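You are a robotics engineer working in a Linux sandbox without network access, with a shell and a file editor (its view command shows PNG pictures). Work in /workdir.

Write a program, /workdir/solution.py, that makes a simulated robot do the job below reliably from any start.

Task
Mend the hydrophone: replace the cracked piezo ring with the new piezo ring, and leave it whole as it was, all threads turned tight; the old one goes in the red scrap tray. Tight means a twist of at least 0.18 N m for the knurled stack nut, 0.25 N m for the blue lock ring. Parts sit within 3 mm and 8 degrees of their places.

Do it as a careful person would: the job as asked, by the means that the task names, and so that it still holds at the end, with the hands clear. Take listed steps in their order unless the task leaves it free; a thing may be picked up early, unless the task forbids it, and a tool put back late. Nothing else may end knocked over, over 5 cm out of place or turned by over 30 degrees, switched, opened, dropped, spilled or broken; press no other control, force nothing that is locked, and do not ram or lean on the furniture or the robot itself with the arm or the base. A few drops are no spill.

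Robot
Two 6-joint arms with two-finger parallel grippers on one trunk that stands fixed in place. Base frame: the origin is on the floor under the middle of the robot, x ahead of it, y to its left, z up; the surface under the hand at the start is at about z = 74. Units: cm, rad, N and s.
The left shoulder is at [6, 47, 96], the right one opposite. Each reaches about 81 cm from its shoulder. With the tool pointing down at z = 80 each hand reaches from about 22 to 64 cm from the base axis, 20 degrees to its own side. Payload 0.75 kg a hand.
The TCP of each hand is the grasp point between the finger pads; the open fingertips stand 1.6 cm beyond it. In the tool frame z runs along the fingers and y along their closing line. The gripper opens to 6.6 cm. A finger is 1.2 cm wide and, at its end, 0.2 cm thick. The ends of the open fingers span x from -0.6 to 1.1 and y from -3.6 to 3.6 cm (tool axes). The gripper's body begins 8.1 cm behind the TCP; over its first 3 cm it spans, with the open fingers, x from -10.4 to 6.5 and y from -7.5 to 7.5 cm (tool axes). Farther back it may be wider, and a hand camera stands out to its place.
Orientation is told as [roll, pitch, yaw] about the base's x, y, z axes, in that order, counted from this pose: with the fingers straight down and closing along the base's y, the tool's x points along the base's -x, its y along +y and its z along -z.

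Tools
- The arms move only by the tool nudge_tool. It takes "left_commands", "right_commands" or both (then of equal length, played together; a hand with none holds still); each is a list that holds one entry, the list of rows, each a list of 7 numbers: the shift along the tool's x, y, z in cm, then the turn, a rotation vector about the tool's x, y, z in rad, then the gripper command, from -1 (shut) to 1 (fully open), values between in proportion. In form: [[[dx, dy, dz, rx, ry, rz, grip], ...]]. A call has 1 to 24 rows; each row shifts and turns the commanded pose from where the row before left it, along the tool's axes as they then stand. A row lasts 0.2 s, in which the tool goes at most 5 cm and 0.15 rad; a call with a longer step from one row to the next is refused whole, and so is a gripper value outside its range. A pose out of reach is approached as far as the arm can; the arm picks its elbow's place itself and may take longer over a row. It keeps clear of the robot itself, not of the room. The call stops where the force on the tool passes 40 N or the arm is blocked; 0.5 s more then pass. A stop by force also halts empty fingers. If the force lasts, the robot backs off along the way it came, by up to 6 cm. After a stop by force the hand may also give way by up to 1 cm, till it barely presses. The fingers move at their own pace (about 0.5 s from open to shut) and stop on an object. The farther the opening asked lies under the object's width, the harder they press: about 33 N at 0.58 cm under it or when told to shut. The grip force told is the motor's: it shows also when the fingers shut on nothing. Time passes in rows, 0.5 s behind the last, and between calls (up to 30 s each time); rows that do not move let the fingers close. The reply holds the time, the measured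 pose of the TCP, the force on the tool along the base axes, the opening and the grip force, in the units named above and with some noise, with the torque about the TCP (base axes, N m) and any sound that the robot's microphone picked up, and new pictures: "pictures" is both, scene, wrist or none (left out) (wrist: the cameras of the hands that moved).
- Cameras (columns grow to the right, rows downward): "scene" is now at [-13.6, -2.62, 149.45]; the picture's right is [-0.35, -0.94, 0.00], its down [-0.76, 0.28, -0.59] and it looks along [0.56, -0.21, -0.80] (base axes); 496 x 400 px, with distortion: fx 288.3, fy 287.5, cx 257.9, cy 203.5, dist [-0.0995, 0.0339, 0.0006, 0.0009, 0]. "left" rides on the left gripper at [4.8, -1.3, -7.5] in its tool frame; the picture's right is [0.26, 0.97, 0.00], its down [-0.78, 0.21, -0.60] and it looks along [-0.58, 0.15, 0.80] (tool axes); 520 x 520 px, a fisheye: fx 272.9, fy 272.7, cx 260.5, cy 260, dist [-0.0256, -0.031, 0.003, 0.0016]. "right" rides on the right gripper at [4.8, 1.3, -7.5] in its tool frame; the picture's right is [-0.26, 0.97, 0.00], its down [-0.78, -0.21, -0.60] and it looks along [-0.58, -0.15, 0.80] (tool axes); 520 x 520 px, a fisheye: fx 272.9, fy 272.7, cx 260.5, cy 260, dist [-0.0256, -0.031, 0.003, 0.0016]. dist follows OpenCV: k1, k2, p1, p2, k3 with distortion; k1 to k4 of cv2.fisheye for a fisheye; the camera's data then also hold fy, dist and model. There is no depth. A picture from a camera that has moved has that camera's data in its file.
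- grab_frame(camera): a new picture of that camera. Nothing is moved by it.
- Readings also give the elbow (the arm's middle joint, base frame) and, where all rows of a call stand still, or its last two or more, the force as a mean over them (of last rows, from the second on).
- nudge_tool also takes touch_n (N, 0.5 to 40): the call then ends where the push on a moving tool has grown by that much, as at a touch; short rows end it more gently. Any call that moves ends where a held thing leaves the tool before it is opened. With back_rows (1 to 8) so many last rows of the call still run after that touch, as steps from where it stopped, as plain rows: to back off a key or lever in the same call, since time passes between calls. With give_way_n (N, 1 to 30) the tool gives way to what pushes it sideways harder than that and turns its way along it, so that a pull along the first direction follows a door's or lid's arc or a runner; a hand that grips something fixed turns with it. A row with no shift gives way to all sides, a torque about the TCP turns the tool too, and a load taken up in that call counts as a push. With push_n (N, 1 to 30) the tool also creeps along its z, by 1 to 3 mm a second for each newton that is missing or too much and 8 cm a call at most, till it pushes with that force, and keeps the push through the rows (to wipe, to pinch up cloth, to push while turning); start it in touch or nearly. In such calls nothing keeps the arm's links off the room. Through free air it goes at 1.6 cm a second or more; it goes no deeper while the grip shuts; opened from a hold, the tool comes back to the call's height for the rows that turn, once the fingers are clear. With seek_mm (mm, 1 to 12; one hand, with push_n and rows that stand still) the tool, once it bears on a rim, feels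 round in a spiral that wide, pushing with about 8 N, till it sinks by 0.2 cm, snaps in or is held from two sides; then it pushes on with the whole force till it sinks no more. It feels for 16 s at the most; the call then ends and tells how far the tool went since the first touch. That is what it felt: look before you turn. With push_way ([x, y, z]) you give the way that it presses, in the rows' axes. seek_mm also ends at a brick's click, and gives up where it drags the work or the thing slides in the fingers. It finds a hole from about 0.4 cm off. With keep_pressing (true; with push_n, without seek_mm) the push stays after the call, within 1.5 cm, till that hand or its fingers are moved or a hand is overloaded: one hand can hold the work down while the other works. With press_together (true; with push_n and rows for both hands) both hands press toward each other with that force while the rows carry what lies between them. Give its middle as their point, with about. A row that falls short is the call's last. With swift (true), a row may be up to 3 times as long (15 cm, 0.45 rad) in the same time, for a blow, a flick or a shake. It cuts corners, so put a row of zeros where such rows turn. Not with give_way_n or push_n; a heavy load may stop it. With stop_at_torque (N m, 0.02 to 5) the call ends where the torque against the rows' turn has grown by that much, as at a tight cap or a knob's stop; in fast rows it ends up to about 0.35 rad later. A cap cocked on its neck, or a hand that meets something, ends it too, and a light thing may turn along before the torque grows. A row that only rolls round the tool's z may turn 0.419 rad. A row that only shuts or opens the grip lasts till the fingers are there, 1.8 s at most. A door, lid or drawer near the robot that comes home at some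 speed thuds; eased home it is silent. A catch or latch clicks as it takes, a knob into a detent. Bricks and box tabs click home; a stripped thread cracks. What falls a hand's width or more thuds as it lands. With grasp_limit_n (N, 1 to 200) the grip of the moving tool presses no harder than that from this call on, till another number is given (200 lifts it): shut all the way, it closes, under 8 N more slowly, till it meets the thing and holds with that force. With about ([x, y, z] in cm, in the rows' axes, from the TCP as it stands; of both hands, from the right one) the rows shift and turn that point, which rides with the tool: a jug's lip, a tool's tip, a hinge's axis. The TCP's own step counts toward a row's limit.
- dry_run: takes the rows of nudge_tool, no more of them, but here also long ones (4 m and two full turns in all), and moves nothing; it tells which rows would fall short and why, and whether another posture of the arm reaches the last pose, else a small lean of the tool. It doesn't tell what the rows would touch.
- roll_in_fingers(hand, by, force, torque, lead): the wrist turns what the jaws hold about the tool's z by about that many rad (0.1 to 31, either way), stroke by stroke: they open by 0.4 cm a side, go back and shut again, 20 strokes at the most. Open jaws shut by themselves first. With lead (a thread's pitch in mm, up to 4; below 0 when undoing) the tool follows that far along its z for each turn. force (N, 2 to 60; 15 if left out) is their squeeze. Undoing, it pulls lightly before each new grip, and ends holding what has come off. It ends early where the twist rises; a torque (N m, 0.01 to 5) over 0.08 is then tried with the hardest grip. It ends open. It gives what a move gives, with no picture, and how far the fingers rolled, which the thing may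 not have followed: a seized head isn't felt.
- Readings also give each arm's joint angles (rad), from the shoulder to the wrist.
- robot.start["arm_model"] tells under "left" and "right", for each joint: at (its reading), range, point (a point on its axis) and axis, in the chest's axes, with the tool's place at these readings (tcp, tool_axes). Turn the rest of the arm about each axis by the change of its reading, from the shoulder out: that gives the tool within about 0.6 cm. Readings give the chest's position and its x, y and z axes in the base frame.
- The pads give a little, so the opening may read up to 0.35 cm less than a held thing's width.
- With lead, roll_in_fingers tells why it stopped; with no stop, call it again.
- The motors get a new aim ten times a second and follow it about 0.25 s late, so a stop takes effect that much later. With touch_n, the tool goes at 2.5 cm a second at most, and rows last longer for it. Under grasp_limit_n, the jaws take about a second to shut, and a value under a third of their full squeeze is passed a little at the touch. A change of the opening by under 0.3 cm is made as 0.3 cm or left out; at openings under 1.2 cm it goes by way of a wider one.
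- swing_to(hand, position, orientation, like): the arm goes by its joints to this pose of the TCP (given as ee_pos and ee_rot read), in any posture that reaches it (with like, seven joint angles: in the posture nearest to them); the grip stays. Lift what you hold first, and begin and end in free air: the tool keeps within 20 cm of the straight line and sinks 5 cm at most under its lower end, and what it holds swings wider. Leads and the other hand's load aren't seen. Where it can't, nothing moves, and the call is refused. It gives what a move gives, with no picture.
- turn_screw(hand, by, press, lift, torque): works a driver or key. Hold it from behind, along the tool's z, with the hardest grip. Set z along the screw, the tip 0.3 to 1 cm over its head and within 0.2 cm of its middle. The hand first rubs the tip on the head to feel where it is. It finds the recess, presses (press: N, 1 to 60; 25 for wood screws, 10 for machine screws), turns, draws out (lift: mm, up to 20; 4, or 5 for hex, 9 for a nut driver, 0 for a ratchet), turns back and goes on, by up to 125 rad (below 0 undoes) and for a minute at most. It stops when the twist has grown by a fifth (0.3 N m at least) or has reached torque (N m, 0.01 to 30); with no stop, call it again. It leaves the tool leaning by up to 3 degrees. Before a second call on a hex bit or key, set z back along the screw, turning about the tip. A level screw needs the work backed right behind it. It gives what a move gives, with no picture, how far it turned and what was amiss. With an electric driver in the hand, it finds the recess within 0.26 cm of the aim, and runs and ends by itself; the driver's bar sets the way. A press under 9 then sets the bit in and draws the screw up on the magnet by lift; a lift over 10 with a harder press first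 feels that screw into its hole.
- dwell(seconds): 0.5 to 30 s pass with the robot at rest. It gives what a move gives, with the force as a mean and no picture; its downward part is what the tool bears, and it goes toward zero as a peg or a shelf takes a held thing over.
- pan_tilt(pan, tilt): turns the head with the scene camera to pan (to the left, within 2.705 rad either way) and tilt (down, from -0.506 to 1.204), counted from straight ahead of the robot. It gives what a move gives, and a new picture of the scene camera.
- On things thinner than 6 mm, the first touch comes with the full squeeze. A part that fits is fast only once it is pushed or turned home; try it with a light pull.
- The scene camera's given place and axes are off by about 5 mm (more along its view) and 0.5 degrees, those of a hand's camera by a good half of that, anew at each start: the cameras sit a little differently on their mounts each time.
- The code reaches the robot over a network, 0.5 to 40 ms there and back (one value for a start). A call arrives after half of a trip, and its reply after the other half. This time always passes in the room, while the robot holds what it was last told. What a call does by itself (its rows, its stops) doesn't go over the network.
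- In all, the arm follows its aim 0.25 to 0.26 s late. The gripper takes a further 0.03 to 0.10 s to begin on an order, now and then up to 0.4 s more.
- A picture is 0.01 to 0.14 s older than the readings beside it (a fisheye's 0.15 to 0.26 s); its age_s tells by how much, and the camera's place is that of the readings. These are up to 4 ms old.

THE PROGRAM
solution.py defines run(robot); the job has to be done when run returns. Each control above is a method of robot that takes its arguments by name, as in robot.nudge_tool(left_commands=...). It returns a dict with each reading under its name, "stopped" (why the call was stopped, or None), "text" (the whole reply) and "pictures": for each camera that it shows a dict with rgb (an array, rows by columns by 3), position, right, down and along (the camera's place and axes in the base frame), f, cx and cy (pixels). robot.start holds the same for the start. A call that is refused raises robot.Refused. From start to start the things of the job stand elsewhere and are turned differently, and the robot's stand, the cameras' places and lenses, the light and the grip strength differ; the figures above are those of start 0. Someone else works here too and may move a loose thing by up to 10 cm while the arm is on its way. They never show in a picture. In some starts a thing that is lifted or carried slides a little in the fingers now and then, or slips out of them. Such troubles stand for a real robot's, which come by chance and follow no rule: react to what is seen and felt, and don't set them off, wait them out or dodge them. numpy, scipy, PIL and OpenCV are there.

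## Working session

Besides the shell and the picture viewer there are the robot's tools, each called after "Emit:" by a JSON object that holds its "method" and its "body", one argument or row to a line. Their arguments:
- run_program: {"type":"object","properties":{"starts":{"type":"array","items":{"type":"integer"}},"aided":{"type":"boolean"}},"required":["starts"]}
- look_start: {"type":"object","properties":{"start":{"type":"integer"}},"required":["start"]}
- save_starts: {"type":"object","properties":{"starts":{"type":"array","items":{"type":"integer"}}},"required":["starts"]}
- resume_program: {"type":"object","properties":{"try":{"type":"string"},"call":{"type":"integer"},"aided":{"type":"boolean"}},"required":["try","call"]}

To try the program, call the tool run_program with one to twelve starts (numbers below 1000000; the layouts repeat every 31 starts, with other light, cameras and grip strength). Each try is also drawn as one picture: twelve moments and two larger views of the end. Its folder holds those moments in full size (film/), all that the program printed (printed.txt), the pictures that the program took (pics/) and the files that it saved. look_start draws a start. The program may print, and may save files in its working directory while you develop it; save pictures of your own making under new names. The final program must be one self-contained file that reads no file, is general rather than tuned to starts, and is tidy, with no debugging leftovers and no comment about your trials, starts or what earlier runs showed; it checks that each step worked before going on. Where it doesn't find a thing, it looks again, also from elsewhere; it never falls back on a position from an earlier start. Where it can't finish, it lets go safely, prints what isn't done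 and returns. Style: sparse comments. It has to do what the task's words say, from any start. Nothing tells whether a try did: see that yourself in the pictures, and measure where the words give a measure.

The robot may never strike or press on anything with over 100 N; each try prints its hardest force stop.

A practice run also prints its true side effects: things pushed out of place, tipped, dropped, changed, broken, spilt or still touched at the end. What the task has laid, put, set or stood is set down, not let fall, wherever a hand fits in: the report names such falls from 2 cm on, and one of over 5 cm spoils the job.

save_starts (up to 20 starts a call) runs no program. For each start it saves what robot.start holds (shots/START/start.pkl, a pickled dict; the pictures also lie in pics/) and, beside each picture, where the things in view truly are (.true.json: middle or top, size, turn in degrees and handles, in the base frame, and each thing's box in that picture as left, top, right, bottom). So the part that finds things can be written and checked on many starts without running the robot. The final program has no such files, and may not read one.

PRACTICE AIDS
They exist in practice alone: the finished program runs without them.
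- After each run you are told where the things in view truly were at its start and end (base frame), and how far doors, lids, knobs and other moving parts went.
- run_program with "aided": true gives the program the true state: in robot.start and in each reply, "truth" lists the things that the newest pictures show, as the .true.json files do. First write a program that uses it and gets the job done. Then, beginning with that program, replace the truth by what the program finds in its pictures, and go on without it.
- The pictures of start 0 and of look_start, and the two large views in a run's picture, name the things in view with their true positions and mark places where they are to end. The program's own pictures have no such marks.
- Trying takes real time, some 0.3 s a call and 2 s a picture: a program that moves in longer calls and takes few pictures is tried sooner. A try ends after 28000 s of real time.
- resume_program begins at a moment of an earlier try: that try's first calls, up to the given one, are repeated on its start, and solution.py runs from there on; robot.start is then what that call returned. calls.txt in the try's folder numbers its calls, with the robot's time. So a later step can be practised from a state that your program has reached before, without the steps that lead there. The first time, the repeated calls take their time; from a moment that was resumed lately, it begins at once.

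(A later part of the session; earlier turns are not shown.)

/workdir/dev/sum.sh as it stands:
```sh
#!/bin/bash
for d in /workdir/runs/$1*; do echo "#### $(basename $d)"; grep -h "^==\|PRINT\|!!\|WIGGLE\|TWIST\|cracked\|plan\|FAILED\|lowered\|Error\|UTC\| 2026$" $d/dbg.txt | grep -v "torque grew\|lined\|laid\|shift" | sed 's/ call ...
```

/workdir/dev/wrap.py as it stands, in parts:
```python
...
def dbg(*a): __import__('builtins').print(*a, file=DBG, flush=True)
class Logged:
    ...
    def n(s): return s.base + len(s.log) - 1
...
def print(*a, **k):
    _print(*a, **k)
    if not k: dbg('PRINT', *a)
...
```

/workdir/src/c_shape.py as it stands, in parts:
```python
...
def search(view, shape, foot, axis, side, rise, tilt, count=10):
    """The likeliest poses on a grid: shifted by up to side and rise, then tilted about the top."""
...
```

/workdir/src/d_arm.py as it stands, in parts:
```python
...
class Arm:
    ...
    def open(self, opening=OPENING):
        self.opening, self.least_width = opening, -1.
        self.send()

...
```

Emit:
{"method": "run_program", "body": {
  "starts": [64,79,94,98,101,104,105,108,111,112],
  "aided": true
}}

```text
start 64: the program ran to its end; ended at 978 s after 536 calls; force stops 0; side effects: none; picture: runs/044_start64/film.png
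truly, at the start (base frame, cm): hydrophone body middle [46.1, -4.8, 79.5], turned -35.0 degrees; piezo ring middle [49.1, 5.3, 74.7], turned 9.0 degrees; yellow guard cage middle [45.7, -5.4, 82.7], turned -35.0 degrees; black hydrophone cap middle [45.7, -5.4, 82.3], turned -35.0 degrees; blue lock ring middle [45.7, -5.4, 78.9], turned -35.0 degrees; red scrap tray top [35.7, 7.8, 74.4], turned 93.0 degrees; red scrap tray middle [35.7, 7.8, 75.2], turned 93.0 degrees; microphone foot middle [31.1, -32.9, 76.4], turned -80.0 degrees; microphone foot middle [38.1, -32.9, 76.4], turned -105.0 degrees; microphone foot middle [45.1, -32.9, 76.4], turned -65.0 degrees; pink piezo washer middle [31.1, -41.1, 74.4], turned -90.0 degrees; pink piezo washer middle [38.1, -41.1, 74.4], turned -90.0 degrees; pink piezo washer middle [45.1, -41.1, 74.4], turned -90.0 degrees; hydrophone leaflet middle [67.2, -1.4, 87.3], turned -86.0 degrees; yellow jack plug middle [33.1, 36.9, 74.7], turned 177.0 degrees; red jack plug middle [36.8, 36.9, 74.7], turned 177.0 degrees
truly, at the end (base frame, cm): hydrophone body middle [46.5, -5.2, 79.5], turned -35.0 degrees; yellow guard cage middle [46.0, -5.8, 82.7], turned -8.0 degrees; black hydrophone cap middle [46.1, -5.8, 82.3], turned -8.0 degrees; blue lock ring middle [46.1, -5.8, 78.9], turned 91.0 degrees; cracked piezo ring middle [36.2, 7.5, 75.1], turned -42.0 degrees; red scrap tray top [35.7, 7.8, 74.4], turned 93.0 degrees; white jack plug middle [29.4, 36.9, 74.7], turned 177.0 degrees; pink piezo washer middle [31.1, -41.1, 74.4], turned -90.0 degrees; yellow jack plug middle [33.1, 36.9, 74.7], turned 177.0 degrees; microphone foot middle [31.1, -32.9, 76.4], turned -80.0 degrees; red jack plug middle [36.8, 36.9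, 74.7], turned 177.0 degrees; pink piezo washer middle [38.1, -41.1, 74.4], turned -90.0 degrees; microphone foot middle [38.1, -32.9, 76.4], turned -105.0 degrees; black weight middle [31.1, -49.3, 74.5], turned -90.0 degrees; blue jack plug middle [40.5, 36.9, 74.7], turned 177.0 degrees; brass weight middle [38.1, -49.3, 74.5], turned -90.0 degrees

start 79: the program ran to its end; ended at 986 s after 548 calls; force stops 0; side effects: none; picture: runs/044_start79/film.png
truly, at the start (base frame, cm): hydrophone body middle [44.7, -22.2, 79.5], turned -151.0 degrees; piezo ring middle [34.2, 1.5, 74.7], turned 6.0 degrees; yellow guard cage middle [44.3, -21.6, 82.7], turned -151.0 degrees; black hydrophone cap middle [44.3, -21.6, 82.3], turned -151.0 degrees; blue lock ring middle [44.3, -21.6, 78.9], turned -151.0 degrees; red scrap tray top [48.8, -5.8, 74.4], turned 24.0 degrees; microphone foot middle [38.1, -47.9, 76.4], turned -105.0 degrees; microphone foot middle [45.1, -47.9, 76.4], turned -65.0 degrees; red scrap tray middle [48.8, -5.8, 75.2], turned 24.0 degrees; microphone foot middle [31.1, -47.9, 76.4], turned -80.0 degrees; pink piezo washer middle [38.1, -56.1, 74.4], turned -90.0 degrees; pink piezo washer middle [45.1, -56.1, 74.4], turned -90.0 degrees; pink piezo washer middle [31.1, -56.1, 74.4], turned -90.0 degrees; white jack plug middle [29.4, 21.9, 74.7], turned 177.0 degrees; yellow jack plug middle [33.1, 21.9, 74.7], turned 177.0 degrees; red jack plug middle [36.8, 21.9, 74.7], turned 177.0 degrees
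truly, at the end (base frame, cm): hydrophone body middle [44.1, -21.3, 79.5], turned -152.0 degrees; piezo ring middle [43.7, -20.6, 80.2], turned -131.0 degrees; brass electrode middle [43.7, -20.6, 81.3], turned -97.0 degrees; piezo ring middle [43.7, -20.6, 82.4], turned -145.0 degrees; green insulator middle [43.7, -20.6, 83.6], turned -151.0 degrees; yellow guard cage middle [43.8, -20.6, 82.7], turned -124.0 degrees; knurled stack nut middle [43.7, -20.6, 84.5], turned -151.0 degrees; black hydrophone cap middle [43.7, -20.6, 82.3], turned -116.0 degrees; blue lock ring middle [43.7, -20.6, 78.9], turned -14.0 degrees; cracked piezo ring middle [48.7, -5.5, 75.1], turned 38.0 degrees; red scrap tray top [49.0, -5.5, 74.4], turned 24.0 degrees; microphone foot middle [31.1, -47.9, 76.4], turned -80.0 degrees; microphone foot middle [38.1, -47.9, 76.4], turned -105.0 degrees; microphone foot middle [45.1, -47.9, 76.4], turned -65.0 degrees; pink piezo washer middle [31.1, -56.1, 74.4], turned -90.0 degrees; pink piezo washer middle [38.1, -56.1, 74.4], turned -90.0 degrees
Trying again: the right hand lost its load at [ 37.3 -14.8  86.2].

start 94: the program ran to its end; ended at 1105 s after 575 calls; force stops 0; side effects: none; picture: runs/044_start94/film.png
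truly, at the start (base frame, cm): hydrophone body middle [45.4, -7.0, 79.5], turned -87.0 degrees; piezo ring middle [50.5, 6.1, 74.7], turned 87.0 degrees; yellow guard cage middle [44.7, -7.0, 82.7], turned -87.0 degrees; black hydrophone cap middle [44.7, -7.0, 82.3], turned -87.0 degrees; blue lock ring middle [44.7, -7.0, 78.9], turned -87.0 degrees; red scrap tray top [39.5, 2.8, 74.4], turned -177.0 degrees; red scrap tray middle [39.5, 2.8, 75.2], turned -177.0 degrees; yellow jack plug middle [33.1, 26.9, 74.7], turned 177.0 degrees; red jack plug middle [36.8, 26.9, 74.7], turned 177.0 degrees; white jack plug middle [29.4, 26.9, 74.7], turned 177.0 degrees; blue jack plug middle [40.5, 26.9, 74.7], turned 177.0 degrees; green jack plug middle [44.2, 26.9, 74.7], turned 177.0 degrees; microphone foot middle [31.1, -42.9, 76.4], turned -80.0 degrees; microphone foot middle [38.1, -42.9, 76.4], turned -105.0 degrees; hydrophone leaflet middle [71.8, -10.1, 87.3], turned -97.0 degrees; microphone foot middle [45.1, -42.9, 76.4], turned -65.0 degrees
truly, at the end (base frame, cm): hydrophone body middle [45.0, -8.9, 79.5], turned -86.0 degrees; yellow guard cage middle [44.2, -8.9, 82.7], turned -66.0 degrees; black hydrophone cap middle [44.2, -8.9, 82.3], turned -59.0 degrees; blue lock ring middle [44.2, -8.9, 78.9], turned 30.0 degrees; cracked piezo ring middle [39.7, 2.5, 75.1], turned -125.0 degrees; red scrap tray top [39.6, 2.9, 74.4], turned -177.0 degrees; microphone foot middle [31.1, -42.9, 76.4], turned -80.0 degrees; microphone foot middle [38.1, -42.9, 76.4], turned -105.0 degrees; white jack plug middle [29.4, 26.9, 74.7], turned 177.0 degrees; pink piezo washer middle [31.1, -51.1, 74.4], turned -90.0 degrees; yellow jack plug middle [33.1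, 26.9, 74.7], turned 177.0 degrees; red jack plug middle [36.8, 26.9, 74.7], turned 177.0 degrees; pink piezo washer middle [38.1, -51.1, 74.4], turned -90.0 degrees; microphone foot middle [45.1, -42.9, 76.4], turned -65.0 degrees; blue jack plug middle [40.5, 26.9, 74.7], turned 177.0 degrees; green jack plug middle [44.2, 26.9, 74.7], turned 177.0 degrees

start 98: the program ran to its end; ended at 1038 s after 572 calls; force stops 0; side effects: none; picture: runs/044_start98/film.png
truly, at the start (base frame, cm): hydrophone body middle [45.3, -1.6, 79.5], turned -32.0 degrees; piezo ring middle [45.9, 21.1, 74.7], turned -37.0 degrees; yellow guard cage middle [44.9, -2.3, 82.7], turned -32.0 degrees; black hydrophone cap middle [44.9, -2.3, 82.3], turned -32.0 degrees; blue lock ring middle [44.9, -2.3, 78.9], turned -32.0 degrees; red scrap tray top [52.4, 9.2, 74.4], turned 6.0 degrees; red scrap tray middle [52.4, 9.2, 75.2], turned 6.0 degrees; microphone foot middle [36.1, -37.8, 76.4], turned -80.0 degrees; microphone foot middle [43.1, -37.8, 76.4], turned -105.0 degrees; white jack plug middle [34.4, 31.9, 74.7], turned 177.0 degrees; yellow jack plug middle [38.1, 31.9, 74.7], turned 177.0 degrees; red jack plug middle [41.8, 31.9, 74.7], turned 177.0 degrees; microphone foot middle [50.1, -37.8, 76.4], turned -65.0 degrees; blue jack plug middle [45.5, 31.9, 74.7], turned 177.0 degrees; green jack plug middle [49.2, 31.9, 74.7], turned 177.0 degrees; pink piezo washer middle [36.1, -46.0, 74.4], turned -90.0 degrees
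truly, at the end (base frame, cm): hydrophone body middle [45.0, -1.5, 79.5], turned -30.0 degrees; yellow guard cage middle [44.6, -2.2, 82.7], turned 23.0 degrees; black hydrophone cap middle [44.6, -2.2, 82.3], turned -2.0 degrees; blue lock ring middle [44.6, -2.2, 78.9], turned 115.0 degrees; cracked piezo ring middle [53.1, 9.3, 75.1], turned -22.0 degrees; red scrap tray top [52.7, 9.2, 74.4], turned 5.0 degrees; microphone foot middle [36.1, -37.8, 76.4], turned -80.0 degrees; white jack plug middle [34.4, 31.9, 74.7], turned 177.0 degrees; pink piezo washer middle [36.1, -46.0, 74.4], turned -90.0 degrees; yellow jack plug middle [38.1, 31.9, 74.7], turned 177.0 degrees; microphone foot middle [43.1, -37.8, 76.4], turned -105.0 degrees; red jack plug middle [41.8, 31.9, 74.7], turned 177.0 degrees; pink piezo washer middle [43.1, -46.0, 74.4], turned -90.0 degrees; black weight middle [36.1, -54.2, 74.5], turned -90.0 degrees; blue jack plug middle [45.5, 31.9, 74.7], turned 177.0 degrees; brass weight middle [43.1, -54.2, 74.5], turned -90.0 degrees
Trying again: the left hand was stopped at [53.6  8.4 88.3]: out of reach.

start 101: the program ran to its end; ended at 1219 s after 641 calls; force stops 0; side effects: none; picture: runs/044_start101/film.png
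truly, at the start (base frame, cm): hydrophone body middle [49.8, -16.1, 79.5], turned -156.0 degrees; piezo ring middle [50.3, 0.0, 74.7], turned -105.0 degrees; yellow guard cage middle [49.5, -15.5, 82.7], turned -156.0 degrees; black hydrophone cap middle [49.5, -15.5, 82.3], turned -156.0 degrees; blue lock ring middle [49.5, -15.5, 78.9], turned -156.0 degrees; red scrap tray top [39.3, 7.4, 74.4], turned -57.0 degrees; red scrap tray middle [39.3, 7.4, 75.2], turned -57.0 degrees; white jack plug middle [29.4, 21.9, 74.7], turned 177.0 degrees; yellow jack plug middle [33.1, 21.9, 74.7], turned 177.0 degrees; red jack plug middle [36.8, 21.9, 74.7], turned 177.0 degrees; blue jack plug middle [40.5, 21.9, 74.7], turned 177.0 degrees; green jack plug middle [44.2, 21.9, 74.7], turned 177.0 degrees; microphone foot middle [38.1, -47.8, 76.4], turned -105.0 degrees; microphone foot middle [31.1, -47.8, 76.4], turned -80.0 degrees; microphone foot middle [45.1, -47.8, 76.4], turned -65.0 degrees; pink piezo washer middle [38.1, -56.0, 74.4], turned -90.0 degrees
truly, at the end (base frame, cm): hydrophone body middle [49.1, -14.7, 79.5], turned -155.0 degrees; yellow guard cage middle [48.7, -14.0, 82.7], turned -136.0 degrees; black hydrophone cap middle [48.8, -14.0, 82.3], turned -127.0 degrees; blue lock ring middle [48.8, -14.0, 78.9], turned -35.0 degrees; cracked piezo ring middle [39.1, 7.5, 75.1], turned -50.0 degrees; red scrap tray top [39.3, 7.4, 74.4], turned -57.0 degrees; microphone foot middle [31.1, -47.8, 76.4], turned -80.0 degrees; microphone foot middle [38.1, -47.8, 76.4], turned -105.0 degrees; microphone foot middle [45.1, -47.8, 76.4], turned -65.0 degrees; pink piezo washer middle [31.1, -56.0, 74.4], turned -90.0 degrees; white jack plug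 middle [29.4, 21.9, 74.7], turned 177.0 degrees; yellow jack plug middle [33.1, 21.9, 74.7], turned 177.0 degrees; red jack plug middle [36.8, 21.9, 74.7], turned 177.0 degrees; pink piezo washer middle [38.1, -56.0, 74.4], turned -90.0 degrees; blue jack plug middle [40.5, 21.9, 74.7], turned 177.0 degrees; green jack plug middle [44.2, 21.9, 74.7], turned 177.0 degrees
Trying again: the right hand lost its load at [45.8 -9.3 82.4].
Trying again: the right hand lost its load at [ 34.5 -29.5  86.5].

start 104: the program ran to its end; ended at 623 s after 338 calls; force stops 0; side effects: hy body is still touched; picture: runs/044_start104/film.png
truly, at the start (base frame, cm): hydrophone body middle [40.6, 1.1, 79.5], turned -79.0 degrees; piezo ring middle [31.9, 13.9, 74.7], turned -65.0 degrees; yellow guard cage middle [39.9, 0.9, 82.7], turned -79.0 degrees; black hydrophone cap middle [39.9, 0.9, 82.3], turned -79.0 degrees; blue lock ring middle [39.9, 0.9, 78.9], turned -79.0 degrees; red scrap tray top [61.8, 7.4, 74.4], turned -8.0 degrees; red jack plug middle [36.8, 36.9, 74.7], turned 177.0 degrees; blue jack plug middle [40.5, 36.9, 74.7], turned 177.0 degrees; yellow jack plug middle [33.1, 36.9, 74.7], turned 177.0 degrees; green jack plug middle [44.2, 36.9, 74.7], turned 177.0 degrees; white jack plug middle [29.4, 36.9, 74.7], turned 177.0 degrees; red scrap tray middle [61.8, 7.4, 75.2], turned -8.0 degrees; microphone foot middle [31.1, -32.9, 76.4], turned -80.0 degrees; microphone foot middle [38.1, -32.9, 76.4], turned -105.0 degrees; microphone foot middle [45.1, -32.9, 76.4], turned -65.0 degrees
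truly, at the end (base frame, cm): hydrophone body middle [35.7, 1.2, 79.5], turned -171.0 degrees; piezo ring middle [31.9, 13.9, 74.7], turned -65.0 degrees; brass electrode middle [41.1, 15.0, 74.4], turned -103.0 degrees; piezo ring middle [41.1, 15.0, 75.5], turned -103.0 degrees; green insulator middle [40.9, 22.6, 74.5], turned -103.0 degrees; yellow guard cage middle [48.2, 22.5, 77.9], turned -117.0 degrees; knurled stack nut middle [46.0, 8.8, 74.4], turned -60.0 degrees; black hydrophone cap middle [47.0, 15.0, 77.5], turned -158.0 degrees; blue lock ring middle [48.2, 22.5, 74.7], turned -16.0 degrees; cracked piezo ring middle [35.6, 2.0, 80.2], turned -170.0 degrees; red scrap tray top [61.8, 7.4, 74.4], turned -8.0 degrees; red scrap tray middle [61.8, 7.4, 75.2], turned -8.0 degrees; microphone foot middle [38.1, -32.9, 76.4], turned -105.0 degrees; microphone foot middle [31.1, -32.9, 76.4], turned -80.0 degrees; microphone foot middle [45.1, -32.9, 76.4], turned -65.0 degrees; red jack plug middle [36.8, 36.9, 74.7], turned 177.0 degrees
Trying again: the brass electrode could not be gripped.
Trying again: the brass electrode could not be gripped.
Trying again: the brass electrode could not be gripped.
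Trying again: the brass electrode could not be gripped.
Trying again: the brass electrode could not be gripped.
ttempt
    return step(*arguments)
  File "solution.py", line 1836, in take_off
    raise Trouble(f'the {part.name} could not be gripped')
<run_path>.Trouble: the brass electrode could not be gripped

start 105: the program ran to its end; ended at 984 s after 503 calls; force stops 0; side effects: none; picture: runs/044_start105/film.png
truly, at the start (base frame, cm): hydrophone body middle [38.0, -7.8, 79.5], turned -67.0 degrees; piezo ring middle [60.7, -6.3, 74.7], turned 60.0 degrees; yellow guard cage middle [37.3, -8.1, 82.7], turned -67.0 degrees; black hydrophone cap middle [37.3, -8.1, 82.3], turned -67.0 degrees; blue lock ring middle [37.3, -8.1, 78.9], turned -67.0 degrees; red scrap tray top [50.3, -0.6, 74.4], turned 96.0 degrees; white jack plug middle [29.4, 21.9, 74.7], turned 177.0 degrees; yellow jack plug middle [33.1, 21.9, 74.7], turned 177.0 degrees; red jack plug middle [36.8, 21.9, 74.7], turned 177.0 degrees; red scrap tray middle [50.3, -0.6, 75.2], turned 96.0 degrees; blue jack plug middle [40.5, 21.9, 74.7], turned 177.0 degrees; microphone foot middle [38.1, -47.9, 76.4], turned -105.0 degrees; microphone foot middle [31.1, -47.9, 76.4], turned -80.0 degrees; green jack plug middle [44.2, 21.9, 74.7], turned 177.0 degrees; microphone foot middle [45.1, -47.9, 76.4], turned -65.0 degrees; pink piezo washer middle [38.1, -56.1, 74.4], turned -90.0 degrees
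truly, at the end (base frame, cm): hydrophone body middle [37.2, -8.1, 79.5], turned -67.0 degrees; yellow guard cage middle [36.5, -8.4, 82.7], turned -39.0 degrees; black hydrophone cap middle [36.6, -8.4, 82.3], turned -38.0 degrees; blue lock ring middle [36.6, -8.4, 78.9], turned 42.0 degrees; cracked piezo ring middle [51.0, 0.1, 75.1], turned -52.0 degrees; red scrap tray top [50.3, -0.6, 74.4], turned 96.0 degrees; microphone foot middle [31.1, -47.9, 76.4], turned -80.0 degrees; microphone foot middle [38.1, -47.9, 76.4], turned -105.0 degrees; microphone foot middle [45.1, -47.9, 76.4], turned -65.0 degrees; pink piezo washer middle [31.1, -56.1, 74.4], turned -90.0 degrees; white jack plug middle [29.4, 21.9, 74.7], turned 177.0 degrees; yellow jack plug middle [33.1, 21.9, 74.7], turned 177.0 degrees; pink piezo washer middle [38.1, -56.1, 74.4], turned -90.0 degrees; red jack plug middle [36.8, 21.9, 74.7], turned 177.0 degrees; blue jack plug middle [40.5, 21.9, 74.7], turned 177.0 degrees; pink piezo washer middle [45.1, -56.1, 74.4], turned -90.0 degrees

start 108: the program ran to its end; ended at 1069 s after 564 calls; force stops 0; side effects: none; picture: runs/044_start108/film.png
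truly, at the start (base frame, cm): hydrophone body middle [42.7, 10.9, 79.5], turned -132.0 degrees; piezo ring middle [39.9, 28.9, 74.7], turned -76.0 degrees; yellow guard cage middle [42.1, 11.4, 82.7], turned -132.0 degrees; black hydrophone cap middle [42.1, 11.4, 82.3], turned -132.0 degrees; blue lock ring middle [42.1, 11.4, 78.9], turned -132.0 degrees; red scrap tray top [56.9, 11.3, 74.4], turned -5.0 degrees; red jack plug middle [36.8, 36.9, 74.7], turned 177.0 degrees; yellow jack plug middle [33.1, 36.9, 74.7], turned 177.0 degrees; blue jack plug middle [40.5, 36.9, 74.7], turned 177.0 degrees; white jack plug middle [29.4, 36.9, 74.7], turned 177.0 degrees; green jack plug middle [44.2, 36.9, 74.7], turned 177.0 degrees; microphone foot middle [38.1, -32.9, 76.4], turned -105.0 degrees; microphone foot middle [31.1, -32.9, 76.4], turned -80.0 degrees; microphone foot middle [45.1, -32.9, 76.4], turned -65.0 degrees; red scrap tray middle [56.9, 11.3, 75.2], turned -5.0 degrees; pink piezo washer middle [38.1, -41.1, 74.4], turned -90.0 degrees
truly, at the end (base frame, cm): hydrophone body middle [42.1, 10.3, 79.5], turned -134.0 degrees; yellow guard cage middle [41.5, 10.9, 82.7], turned -159.0 degrees; black hydrophone cap middle [41.5, 10.9, 82.3], turned -158.0 degrees; blue lock ring middle [41.5, 10.9, 78.9], turned -66.0 degrees; cracked piezo ring middle [56.8, 11.1, 75.1], turned -71.0 degrees; red scrap tray top [56.9, 11.3, 74.4], turned -5.0 degrees; white jack plug middle [29.4, 36.9, 74.7], turned 177.0 degrees; yellow jack plug middle [33.1, 36.9, 74.7], turned 177.0 degrees; pink piezo washer middle [31.1, -41.1, 74.4], turned -90.0 degrees; microphone foot middle [31.1, -32.9, 76.4], turned -80.0 degrees; red jack plug middle [36.8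, 36.9, 74.7], turned 177.0 degrees; pink piezo washer middle [38.1, -41.1, 74.4], turned -90.0 degrees; microphone foot middle [38.1, -32.9, 76.4], turned -105.0 degrees; black weight middle [31.1, -49.3, 74.5], turned -90.0 degrees; blue jack plug middle [40.5, 36.9, 74.7], turned 177.0 degrees; brass weight middle [38.1, -49.3, 74.5], turned -90.0 degrees

start 111: the program ran to its end; ended at 1028 s after 536 calls; force stops 0; side effects: none; picture: runs/044_start111/film.png
truly, at the start (base frame, cm): hydrophone body middle [49.7, -14.5, 79.5], turned -134.0 degrees; piezo ring middle [48.3, -3.0, 74.7], turned 77.0 degrees; yellow guard cage middle [49.2, -14.0, 82.7], turned -134.0 degrees; black hydrophone cap middle [49.2, -14.0, 82.3], turned -134.0 degrees; blue lock ring middle [49.2, -14.0, 78.9], turned -134.0 degrees; red scrap tray top [57.7, 1.0, 74.4], turned -172.0 degrees; white jack plug middle [34.4, 16.9, 74.7], turned 177.0 degrees; yellow jack plug middle [38.1, 16.9, 74.7], turned 177.0 degrees; red jack plug middle [41.8, 16.9, 74.7], turned 177.0 degrees; blue jack plug middle [45.5, 16.9, 74.7], turned 177.0 degrees; green jack plug middle [49.2, 16.9, 74.7], turned 177.0 degrees; red scrap tray middle [57.7, 1.0, 75.2], turned -172.0 degrees; microphone foot middle [36.1, -52.8, 76.4], turned -80.0 degrees
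truly, at the end (base frame, cm): hydrophone body middle [48.7, -13.8, 79.5], turned -132.0 degrees; yellow guard cage middle [48.1, -13.2, 82.7], turned -104.0 degrees; black hydrophone cap middle [48.1, -13.2, 82.3], turned -117.0 degrees; blue lock ring middle [48.1, -13.2, 78.9], turned -2.0 degrees; cracked piezo ring middle [57.9, 1.3, 75.1], turned 12.0 degrees; red scrap tray top [57.7, 1.0, 74.4], turned -172.0 degrees; microphone foot middle [36.1, -52.8, 76.4], turned -80.0 degrees; microphone foot middle [43.1, -52.8, 76.4], turned -105.0 degrees; pink piezo washer middle [36.1, -61.0, 74.4], turned -90.0 degrees; microphone foot middle [50.1, -52.8, 76.4], turned -65.0 degrees; white jack plug middle [34.4, 16.9, 74.7], turned 177.0 degrees; yellow jack plug middle [38.1, 16.9, 74.7], turned 177.0 degrees; pink piezo washer middle [43.1, -61.0, 74.4], turned -90.0 degrees; red jack plug middle [41.8, 16.9, 74.7], turned 177.0 degrees; blue jack plug middle [45.5, 16.9, 74.7], turned 177.0 degrees; pink piezo washer middle [50.1, -61.0, 74.4], turned -90.0 degrees

start 112: the program ran to its end; ended at 1076 s after 589 calls; force stops 0; side effects: none; picture: runs/044_start112/film.png
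truly, at the start (base frame, cm): hydrophone body middle [53.3, -13.9, 79.5], turned -129.0 degrees; piezo ring middle [45.1, -14.3, 74.7], turned -9.0 degrees; yellow guard cage middle [52.7, -13.4, 82.7], turned -129.0 degrees; black hydrophone cap middle [52.7, -13.4, 82.3], turned -129.0 degrees; blue lock ring middle [52.7, -13.4, 78.9], turned -129.0 degrees; red scrap tray top [55.6, 3.9, 74.4], turned -77.0 degrees; white jack plug middle [29.4, 16.9, 74.7], turned 177.0 degrees; yellow jack plug middle [33.1, 16.9, 74.7], turned 177.0 degrees; red jack plug middle [36.8, 16.9, 74.7], turned 177.0 degrees; blue jack plug middle [40.5, 16.9, 74.7], turned 177.0 degrees; microphone foot middle [38.1, -52.9, 76.4], turned -105.0 degrees; microphone foot middle [31.1, -52.9, 76.4], turned -80.0 degrees; microphone foot middle [45.1, -52.9, 76.4], turned -65.0 degrees; green jack plug middle [44.2, 16.9, 74.7], turned 177.0 degrees; hydrophone leaflet middle [75.4, -21.6, 87.3], turned -93.0 degrees; red scrap tray middle [55.6, 3.9, 75.2], turned -77.0 degrees
truly, at the end (base frame, cm): hydrophone body middle [52.0, -13.1, 79.5], turned -129.0 degrees; yellow guard cage middle [51.4, -12.6, 82.7], turned -83.0 degrees; black hydrophone cap middle [51.4, -12.6, 82.3], turned -101.0 degrees; blue lock ring middle [51.4, -12.6, 78.9], turned 13.0 degrees; cracked piezo ring middle [55.8, 3.4, 75.1], turned -18.0 degrees; red scrap tray top [55.6, 3.9, 74.4], turned -77.0 degrees; microphone foot middle [31.1, -52.9, 76.4], turned -80.0 degrees; microphone foot middle [38.1, -52.9, 76.4], turned -105.0 degrees; microphone foot middle [45.1, -52.9, 76.4], turned -65.0 degrees; pink piezo washer middle [31.1, -61.1, 74.4], turned -90.0 degrees; white jack plug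 middle [29.4, 16.9, 74.7], turned 177.0 degrees; yellow jack plug middle [33.1, 16.9, 74.7], turned 177.0 degrees; pink piezo washer middle [38.1, -61.1, 74.4], turned -90.0 degrees; red jack plug middle [36.8, 16.9, 74.7], turned 177.0 degrees; blue jack plug middle [40.5, 16.9, 74.7], turned 177.0 degrees; pink piezo washer middle [45.1, -61.1, 74.4], turned -90.0 degrees
Trying again: the right hand lost its load at [ 47.9 -35.6  94.8].
```

```bash
cd /workdir; grep -n "== off" runs/044_start104/dbg.txt; awk '/== off4 done/,/GRIP FAILED/' runs/044_start104/dbg.txt | cut -c1-210
```

```text
112:== off6 done #119 t=235 real 678 calls 614 body [35.9, 1.0, 79.5] y-172 t0
126:== off5 done #133 t=258 real 753 calls 688 body [35.8, 1.1, 79.5] y-172 t0
164:== off4 done #177 t=352 real 1182 calls 1115 body [35.8, 1.1, 79.5] y-172 t0
179:== off3 done #198 t=383 real 1300 calls 1232 body [35.8, 1.1, 79.5] y-172 t0
192:== off2 done #212 t=405 real 1373 calls 1302 body [35.8, 1.1, 79.5] y-172 t0
277:== off2 done #338 t=623 real 1762 calls 1684 body [35.7, 1.2, 79.5] y-171 t0
== off4 done #177 t=352 real 1182 calls 1115 body [35.8, 1.1, 79.5] y-172 t0
     fit #179 h1.0 [35.74  1.75 83.05] tilt [0.6 0.6] s 0.69
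     settle #180 True [ 0.01 -0.09  0.16] bias [-0.1  -0.07  0.  ]
     settle #183 False [ 0.06 -0.04  0.21] bias [-0.14 -0.05 -0.52]
     shift #184 to [35.8   1.73 85.5 ] off [-0.04  0.   -0.3 ] F [0.3, -1.6, -4.1] None -172 t0
     settle #185 True [-0.01  0.1  -0.1 ] bias [-0.14 -0.09 -0.48]
     settle #188 False [ 0.02  0.01 -0.21] bias [-0.17 -0.08 -0.13]
   grip #189 l [35.75  1.78 83.26] yaw -82 F [0.2, -1.9, 0.3] T [0.02, -0.09, 0.1] w 2.69
     shift #190 to [35.75  1.78 84.56] off [ 0.04  0.03 -0.11] F [1.0, -0.7, -4.1] insulator [35.8, 1.8, 84.8] y-172 t1 -172 t0
     comes_up 1.3 True
     shift #191 to [35.74  1.78 86.06] off [ 0.18  0.16 -0.05] F [0.6, -0.4, -3.4] insulator [35.9, 2.0, 86.4] y-172 t1 -172 t0
     fit #193 h1.4 [32.13 13.92 74.5 ] tilt [0.3 0.4] s 0.62
     settle #194 True [ 0.01 -0.01  0.27] bias [-0.17 -0.08 -0.13]
     shift #195 to [41.   22.75 73.86] off [ 0.08 -0.15  0.37] F [-4.7, 2.1, 1.4] insulator [41.0, 22.6, 74.5] y-103 t0 -172 t0
   laid green insulator [41.08 22.6  74.  ]
== off3 done #198 t=383 real 1300 calls 1232 body [35.8, 1.1, 79.5] y-172 t0
     fit #200 h1.4 [35.73  1.72 81.71] tilt [-0.2  2.6] s 0.67
     settle #201 True [-0.14 -0.11  0.17] bias [-0.12 -0.05 -0.19]
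     settle #202 True [-0.02  0.04 -0.2 ] bias [-0.12 -0.06 -0.12]
   grip #203 l [35.72  1.87 81.8 ] yaw -82 F [2.8, -5.2, 0.1] T [0.02, 0.01, -0.01] w 2.73
     shift #204 to [35.72  1.87 83.1 ] off [ 0.03  0.1  -0.11] F [0.1, -2.1, -4.9] piezo r [35.7, 1.9, 83.6] y-172 t0 -172 t0
     comes_up 1.3 True
     shift #205 to [35.72  1.87 86.  ] off [-0.18  0.05 -0.11] F [2.1, -0.1, -5.0] piezo r [35.5, 1.8, 86.5] y-173 t1 -172 t0
     fit #207 h1.4 [31.93 13.74 74.19] tilt [3.  1.5] s 0.72
     fit #207 h1.0 [41.03 22.65 73.65] tilt [0.1 0.1] s 0.83
     settle #208 True [-0.17 -0.01  0.26] bias [-0.12 -0.06 -0.12]
     shift #209 to [40.91 15.27 73.8 ] off [ 0.22 -0.32  1.12] F [-7.4, 5.7, 13.8] piezo r [41.1, 14.9, 75.5] y-102 t0 -172 t0
   laid upper piezo ring [41.22 14.93 74.  ]
== off2 done #212 t=405 real 1373 calls 1302 body [35.8, 1.1, 79.5] y-172 t0
     fit #214 h0.8 [35.48  2.41 81.91] tilt [ 0.5 -0.8] s 0.52
     fit #216 h0.8 [35.69  1.79 80.33] tilt [ 0.4 -1. ] s 0.56
     settle #217 True [-0.06  0.1   0.22] bias [-0.1 -0.1 -0.2]
     settle #220 False [ 0.11 -0.13  0.31] bias [-0.1 -0.1 -0.2]
     shift #221 to [35.69  1.74 83.1 ] off [ 0.06 -0.04  0.02] F [2.7, -2.4, -3.6] None -172 t0
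     settle #222 True [-0.02  0.05  0.1 ] bias [-0.09 -0.11 -0.24]
     settle #223 True [ 0.13 -0.04 -0.07] bias [-0.14 -0.1  -0.21]
   GRIP FAILED #224 l [35.76  1.94 81.19] yaw -82 F [5.2, -6.6, 3.4] T [0.21, 0.15, -0.01] w 0.55
```

```bash
cd /workdir; dev/sum.sh 044 200 | head -60
```

```text
#### 044_start101
Mon Dec 28 11:51:13 2026
   plan right [45. -9. 74.] -19 2.0 via [ 47.37 -12.21  74.  ] spots [ 48.5 -18.5] [ 41.   -19.75] [ 47.25 -26.  ] [ 34.75 -22.25] [ 48.5  -32.25] [ 39.75 -27.25] [ 42.25 -32.25] [ 34.75 -29.75]
== setup done #97 t=175 real 343 [44.4, -9.1, 79.5] y69 t0
== off6 done #134 t=261 real 725 [44.8, -8.9, 79.5] y70 t0
   !! #140 None pop
== off5 done #148 t=284 real 802 [44.8, -8.9, 79.5] y70 t0
   cracked lower piezo ring cracked [45.5, -9.2, 80.2] y70 t0
== name done #153 t=291 real 825 [44.8, -8.9, 79.5] y70 t0
== off4 done #202 t=394 real 1282 [44.7, -9.0, 79.5] y69 t0
== off3 done #217 t=416 real 1367 [44.7, -9.0, 79.5] y69 t0
== off2 done #231 t=437 real 1438 [44.7, -9.0, 79.5] y69 t0
   !! #237 stopped in row 5 (right hand): the held thing left the tool None
PRINT Trying again: the right hand lost its load at [45.8 -9.3 82.4].
== off1 done #261 t=480 real 1550 [44.7, -9.1, 79.5] y69 t0
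== off0 done #276 t=505 real 1603 [44.7, -9.1, 79.5] y69 t0
   !! #283 stopped in row 5 (right hand): the held thing left the tool None
PRINT Trying again: the right hand lost its load at [ 34.5 -29.5  86.5].
   lowered new piezo ring to 0.05
== on0 done #308 t=560 real 1730 [44.6, -9.1, 79.5] y69 t0
     WIGGLE #329 off [-0.37 -0.17 -0.46] F [-0.3, 0.9, -3.0] electrode [45.1, -9.6, 85.1] y85 t3  y69 t1
     WIGGLE #332 off [-0.23 -0.17 -0.53] F [4.0, 5.7, -2.5] electrode [44.9, -9.7, 84.1] y85 t3  y69 t3
     WIGGLE #335 off [-0.23 -0.16 -0.49] F [1.8, 4.1, -4.1] electrode [44.7, -9.9, 82.9] y85 t3  y69 t4
     WIGGLE #338 off [-0.13 -0.09 -0.43] F [0.8, 1.9, -5.2] electrode [44.6, -10.0, 81.9] y85 t2  y69 t3
   lowered brass electrode to 0.06
== on1 done #342 t=639 real 1944 [44.2, -9.4, 79.5] y69 t0
     WIGGLE #356 off [-0.16 -0.05 -0.26] F [-2.7, -1.2, -2.8] piezo r [44.9, -9.8, 85.4] y144 t2  y69 t0
   lowered upper piezo ring to -0.09
== on2 done #361 t=673 real 2054 [44.2, -9.4, 79.5] y69 t0
     WIGGLE #374 off [ 0.03 -0.15 -0.42] F [8.4, 8.7, -1.3] insulator [44.9, -9.7, 85.0] y52 t2  y69 t0
     WIGGLE #378 off [0.08 0.02 0.46] F [-6.2, -5.5, -1.3] insulator [45.0, -9.7, 84.1] y52 t2  y69 t0
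   lowered green insulator to 0.83
     WIGGLE #386 off [-0.15 -0.23 -0.7 ] F [1.8, 2.5, -4.0] insulator [44.8, -9.8, 84.3] y52 t2  y69 t1
     WIGGLE #389 off [0.08 0.   0.14] F [-0.7, -0.9, -1.8] insulator [44.8, -9.8, 83.8] y52 t1  y69 t1
   lowered green insulator to 0.52
     WIGGLE #396 off [-0.02 -0.2  -0.52] F [3.8, 4.8, -2.2] insulator [44.9, -9.8, 84.9] y52 t2  y69 t0
     WIGGLE #400 off [0.02 0.01 0.14] F [4.2, 4.6, 0.2] insulator [44.9, -9.8, 83.8] y52 t0  y69 t0
   lowered green insulator to 0.50
     WIGGLE #408 off [-0.15 -0.25 -0.81] F [1.3, 2.8, -4.7] insulator [44.7, -9.8, 84.6] y52 t2  y69 t1
     WIGGLE #412 off [0.09 0.06 0.06] F [0.3, 1.6, -2.8] insulator [44.8, -9.8, 83.6] y52 t0  y69 t1
   lowered green insulator to 0.42
== on3 done #415 t=788 real 2473 [44.2, -9.4, 79.5] y69 t0
     WIGGLE #428 off [-0.15  0.   -0.16] F [8.6, 6.3, 2.7] nut [44.9, -9.7, 85.1] y-174 t0  y69 t0
   TWIST stack nut True u -0.03 idle 0.13
== on4 done #470 t=924 real 3039 [44.3, -9.3, 79.5] y68 t0
   lowered black cap to 0.10
   !! #487 None snap
== on5 done #498 t=972 real 3209 [44.5, -9.2, 79.5] y69 t0
   lowered yellow cage to -0.02
   TWIST yellow cage True u 0.01 idle 0.13
== on6 done #591 t=1129 real 3962 [44.4, -9.3, 79.5] y68 t0
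== unhold done #596 t=1140 real 3989 [44.4, -9.3, 79.5] y68 t0
== scrap done #615 t=1176 real 4051 [44.4, -9.3, 79.5] y68 t0
== back done #636 t=1214 real 4150 [49.1, -14.7, 79.5] y-155 t0
== home done #641 t=1219 real 4158 [49.1, -14.7, 79.5] y-155 t0
Mon Dec 28 13:00:31 2026
#### 044_start104
Mon Dec 28 11:51:15 2026
   plan left [35.  1. 74.] 95 2.0 via [37.49  0.88 74.  ] spots [48.5  22.75] [47.25 15.25] [46.  9.] [41.   22.75] [41.   15.25] [38.5  10.25] [36.   20.25] [31.   22.75]
== setup done #83 t=149 real 303 [36.0, 1.0, 79.5] y-173 t0
```

```bash
cd /workdir; cat > /tmp/s2.py <<'E'
import glob,re,numpy as np
seat={'off3':(83.1,1.0),'off2':(81.7,1.4),'off1':(80.9,.8),'off0':(79.5,1.4)}
out={k:[] for k in seat}
for f in sorted(glob.glob('/workdir/runs/0[34]*/dbg.txt')):
    txt=open(f).read()
    parts=re.split(r'== (\w+) done.*\n',txt)
    for body,name in zip(parts[0::2],parts[1::2]):
        if name in seat:
            m=re.search(r'settle #\d+ (\w+) \[(.*?)\] bias.*\n +grip #(\d+) \w \[(.*?)\].* w ([\d.]+)\n.*\n +comes_up',body)
            if m:
                z=float(m.group(4).split()[2]); e=float(m.group(2).split()[2])
                lay=re.findall(r'shift #\d+ to \[.*?\] off \[(.*?)\] F \[(.*?)\].*\n +laid',body)
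                out[name].append((round(z-seat[name][0],2),e,float(m.group(5)),f.split('/')[-2],'lost' in body, [float(l[0].split()[2]) for l in lay][:1]))
for k,v in out.items():
    v.sort(); z=np.array([r[0] for r in v]); print(k,len(v),'tip over foot pct',np.percentile(z,[0,5,25,50,75,95,100]).round(2),'lost',sum(r[4] for r in v), 'z of lost',[r[0] for r in v if r[4]])
    print('   ',*v[:5],sep='\n    ')
    nominal={1.0:.35,1.4:.45,.8:.35}[seat[k][1]]
    print('   sink',np.percentile([r[0]-nominal-r[1] for r in v],[0,5,50,95,100]).round(2))
    print('   lay off',np.percentile([r[5][0] for r in v if r[5]],[0,5,50,95,99,100]).round(2))
E
python /tmp/s2.py
```

```text
off3 69 tip over foot pct [0.16 0.2  0.28 0.32 0.39 0.49 0.57] lost 1 z of lost [0.4]
   
    (0.16, -0.21, 2.69, '044_start104', False, [0.37])
    (0.17, -0.17, 2.69, '043_start79', False, [0.42])
    (0.2, -0.12, 2.68, '042_start37', False, [0.28])
    (0.2, -0.06, 2.67, '039_start1', False, [0.28])
    (0.21, -0.13, 2.69, '043_start72', False, [0.22])
   sink [-0.09 -0.04  0.    0.04  0.1 ]
   lay off [0.18 0.2  0.28 0.4  0.43 0.44]
off2 69 tip over foot pct [0.1  0.3  0.38 0.43 0.48 0.56 0.66] lost 3 z of lost [0.38, 0.39, 0.43]
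   
    (0.1, -0.2, 2.73, '044_start104', False, [1.12])
    (0.24, -0.22, 2.71, '042_start38', False, [0.38])
    (0.27, -0.19, 2.74, '038_start9', False, [0.25])
    (0.29, -0.15, 2.74, '039_start17', False, [0.4])
    (0.32, -0.13, 2.72, '038_start11', False, [0.4])
   sink [-0.15 -0.12 -0.01  0.03  0.08]
   lay off [0.15 0.18 0.29 0.4  0.66 1.12]
off1 67 tip over foot pct [-0.07  0.21  0.28  0.32  0.39  0.46  0.87] lost 4 z of lost [0.28, 0.3, 0.31, 0.44]
   
    (-0.07, -0.39, 2.72, '037_start6', False, [0.86])
    (0.18, -0.14, 2.68, '037_start15', False, [0.3])
    (0.19, -0.16, 2.67, '042_start39', False, [0.34])
    (0.21, -0.15, 2.67, '039_start18', False, [0.17])
    (0.22, -0.13, 2.68, '038_start0', False, [0.29])
   sink [-0.08 -0.06  0.    0.04  0.49]
   lay off [0.17 0.21 0.28 0.41 0.73 0.86]
off0 64 tip over foot pct [0.24 0.3  0.39 0.46 0.52 0.6  0.91] lost 3 z of lost [0.38, 0.39, 0.46]
   
    (0.24, -0.2, 2.72, '038_start6', False, [0.27])
    (0.26, -0.2, 2.72, '038_start7', False, [0.3])
    (0.26, -0.09, 2.73, '042_start39', False, [0.33])
    (0.3, -0.16, 2.73, '040_start42', False, [0.36])
    (0.32, -0.15, 2.72, '038_start11', False, [0.38])
   sink [-0.15 -0.1  -0.    0.06  0.49]
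   lay off [0.16 0.18 0.29 0.39 0.49 0.57]
```

```bash
cd /workdir; for d in runs/044_*; do echo "## $d wig $(grep -c WIGGLE $d/dbg.txt) $(grep -E 'TWIST|lowered|GRIP FAILED' $d/dbg.txt | sed -E 's/ +lowered .* to /L/; s/ +TWIST [a-z]+ [a-z]+ /T:/; s/ idle.*//; s/ +GRIP FAILED (#[0-9]+).*/GF\1/' | tr '\n' ' ')"; done; grep -n -B8 -A6 "out of reach" runs/044_start98/dbg.txt | cut -c1-180; awk '/== on2 done/,/== on3 done/' runs/044_start101/dbg.txt | grep -E "fit|lined|grip|lowered" | cut -c1-200
```

```text
## runs/044_start101 wig 14 L0.05 L0.06 L-0.09 L0.83 L0.52 L0.50 L0.42 T:True u -0.03 L0.10 L-0.02 T:True u 0.01 
## runs/044_start104 wig 0 GF#224 GF#246 GF#268 GF#290 GF#315 GF#337 
## runs/044_start105 wig 1 L0.07 L0.03 L0.02 L0.03 T:True u -0.14 L0.12 L0.03 T:True u -0.03 
## runs/044_start108 wig 8 L0.22 L0.25 L0.10 L0.16 T:True u -0.13 L0.20 L0.15 T:True u -0.00 
## runs/044_start111 wig 1 L0.09 L0.24 L0.14 L-0.05 T:True u -0.02 L0.05 L0.03 T:True u 0.01 
## runs/044_start112 wig 1 L0.26 GF#283 L0.05 L0.05 L0.01 T:True u -0.03 L0.14 L0.02 T:True u -0.03 
## runs/044_start64 wig 2 L-0.04 L0.23 L-0.00 L0.03 T:True u -0.03 L0.24 L0.07 T:True u 0.02 
## runs/044_start79 wig 1 L-0.06 L-0.06 L-0.08 L0.23 T:True u -0.01 L-0.05 L0.08 T:True u 0.00 
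## runs/044_start94 wig 4 L0.28 L4.25 L-0.00 L0.03 L-0.03 T:True u -0.03 L0.08 L-0.06 T:True u -0.01 
## runs/044_start98 wig 1 L0.19 L0.03 L0.08 L0.06 T:True u -0.08 L0.18 L0.02 T:True u 0.02 
450-     shift #507 to [35.26 -0.01 74.27] off [-0.07 -0.02  0.39] F [-4.9, -9.2, 4.5] cracked [35.0, -0.4, 74.7] y-47 t0  y-6 t0
451-   laid lower piezo ring [34.93 -0.03 74.  ]
452-     fit #513 h1.4 [35.32 -0.29 73.77] tilt [0.1 0.1] s 0.73
453-     settle #514 True [-0.08  0.06 -0.17] bias [0.1  0.11 0.12]
454-     settle #516 True [0.02 0.06 0.01] bias [ 0.14 -0.13  0.33]
455-   grip #517 l [35.29 -0.23 74.56] yaw -96 F [-2.8, 2.9, 0.3] T [0.02, -0.08, -0.02] w 2.72
456-     settle #518 True [ 0.3  -0.16 -0.01] bias [ 0.14 -0.13  0.33]
457-     shift #519 to [53.03  9.13 74.66] off [ 0.17 -0.18  0.42] F [12.4, -8.0, -0.2] cracked [53.1, 8.8, 75.1] y-12 t0  y-6 t0
458:PRINT Trying again: the left hand was stopped at [53.6  8.4 88.3]: out of reach.
459-   tray Tray(middle=array([53.  ,  9.21, 74.  ]), angle=np.float32(0.09966864)) tray [52.4, 9.2, 75.2] y6 t0
460-     fit #531 h1.4 [53.39  8.73 74.34] tilt [-0.5  0.1] s 0.67
461-     settle #532 True [0.11 0.05 0.26] bias [-0.04 -0.02 -0.18]
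462-     settle #533 True [ 0.05 -0.08 -0.1 ] bias [-0.06  0.01 -0.15]
463-   grip #534 l [53.42  8.69 74.75] yaw -54 F [-2.6, 2.3, 0.9] T [0.09, -0.03, -0.09] w 2.64
464-     settle #535 True [-0.17  0.01 -0.46] bias [-0.06  0.01 -0.15]
     fit #363 h1.0 [ 34.9  -22.29  73.8 ] tilt [-0.2  0.2] s 0.83
     fit #363 h7.0 [ 41.05 -19.5   73.94] tilt [-0.4 -0.2] s 0.68
     fit #363 h1.4 [ 42.88 -32.18  73.66] tilt [-1.2  0.8] s 0.83
   grip #367 r [ 34.91 -22.32  74.33] yaw 41 F [0.7, -0.9, 0.6] T [-0.07, 0.01, 0.06] w 2.68
     fit #369 h1.0 [42.21 -8.4  86.33] tilt [ 3.9 -0.7] s 0.71
     fit #369 h4.8 [45.32 -9.63 73.82] tilt [ 0.3 -0.1] s 0.75
   lined up green insulator [45.36 -9.65 84.9 ] hang [0.21 0.01 0.33] tilt [0. 0. 0.] insulator [41.8, -8.4, 86.6] y52 t2
   lowered green insulator to 0.83
     fit #381 h1.0 [42.   -8.29 86.22] tilt [-3.2  1.8] s 0.64
     fit #381 h4.8 [45.34 -9.61 73.94] tilt [ 0.1 -0. ] s 0.77
   lined up green insulator [45.36 -9.62 84.9 ] hang [0.19 0.02 0.33] tilt [0. 0. 0.] insulator [41.7, -8.3, 86.7] y52 t1
   lowered green insulator to 0.52
     fit #392 h1.0 [42.16 -8.11 86.47] tilt [ 3.8 -0.9] s 0.71
     fit #392 h4.8 [45.34 -9.61 73.83] tilt [ 0.3 -0.1] s 0.73
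   lined up green insulator [45.37 -9.63 84.9 ] hang [0.2  0.02 0.33] tilt [0. 0. 0.] insulator [41.8, -8.1, 86.7] y52 t1
   lowered green insulator to 0.50
     fit #403 h1.0 [42.07 -8.13 86.39] tilt [ 3.1 -1.4] s 0.72
     fit #403 h4.8 [45.32 -9.61 73.82] tilt [ 0.3 -0. ] s 0.75
   lined up green insulator [45.35 -9.62 84.9 ] hang [0.2  0.02 0.33] tilt [0. 0. 0.] insulator [41.7, -8.1, 86.6] y52 t1
   lowered green insulator to 0.42
     fit #415 h1.0 [45.28 -9.53 82.94] tilt [ 0.6 -0.3] s 0.60
```

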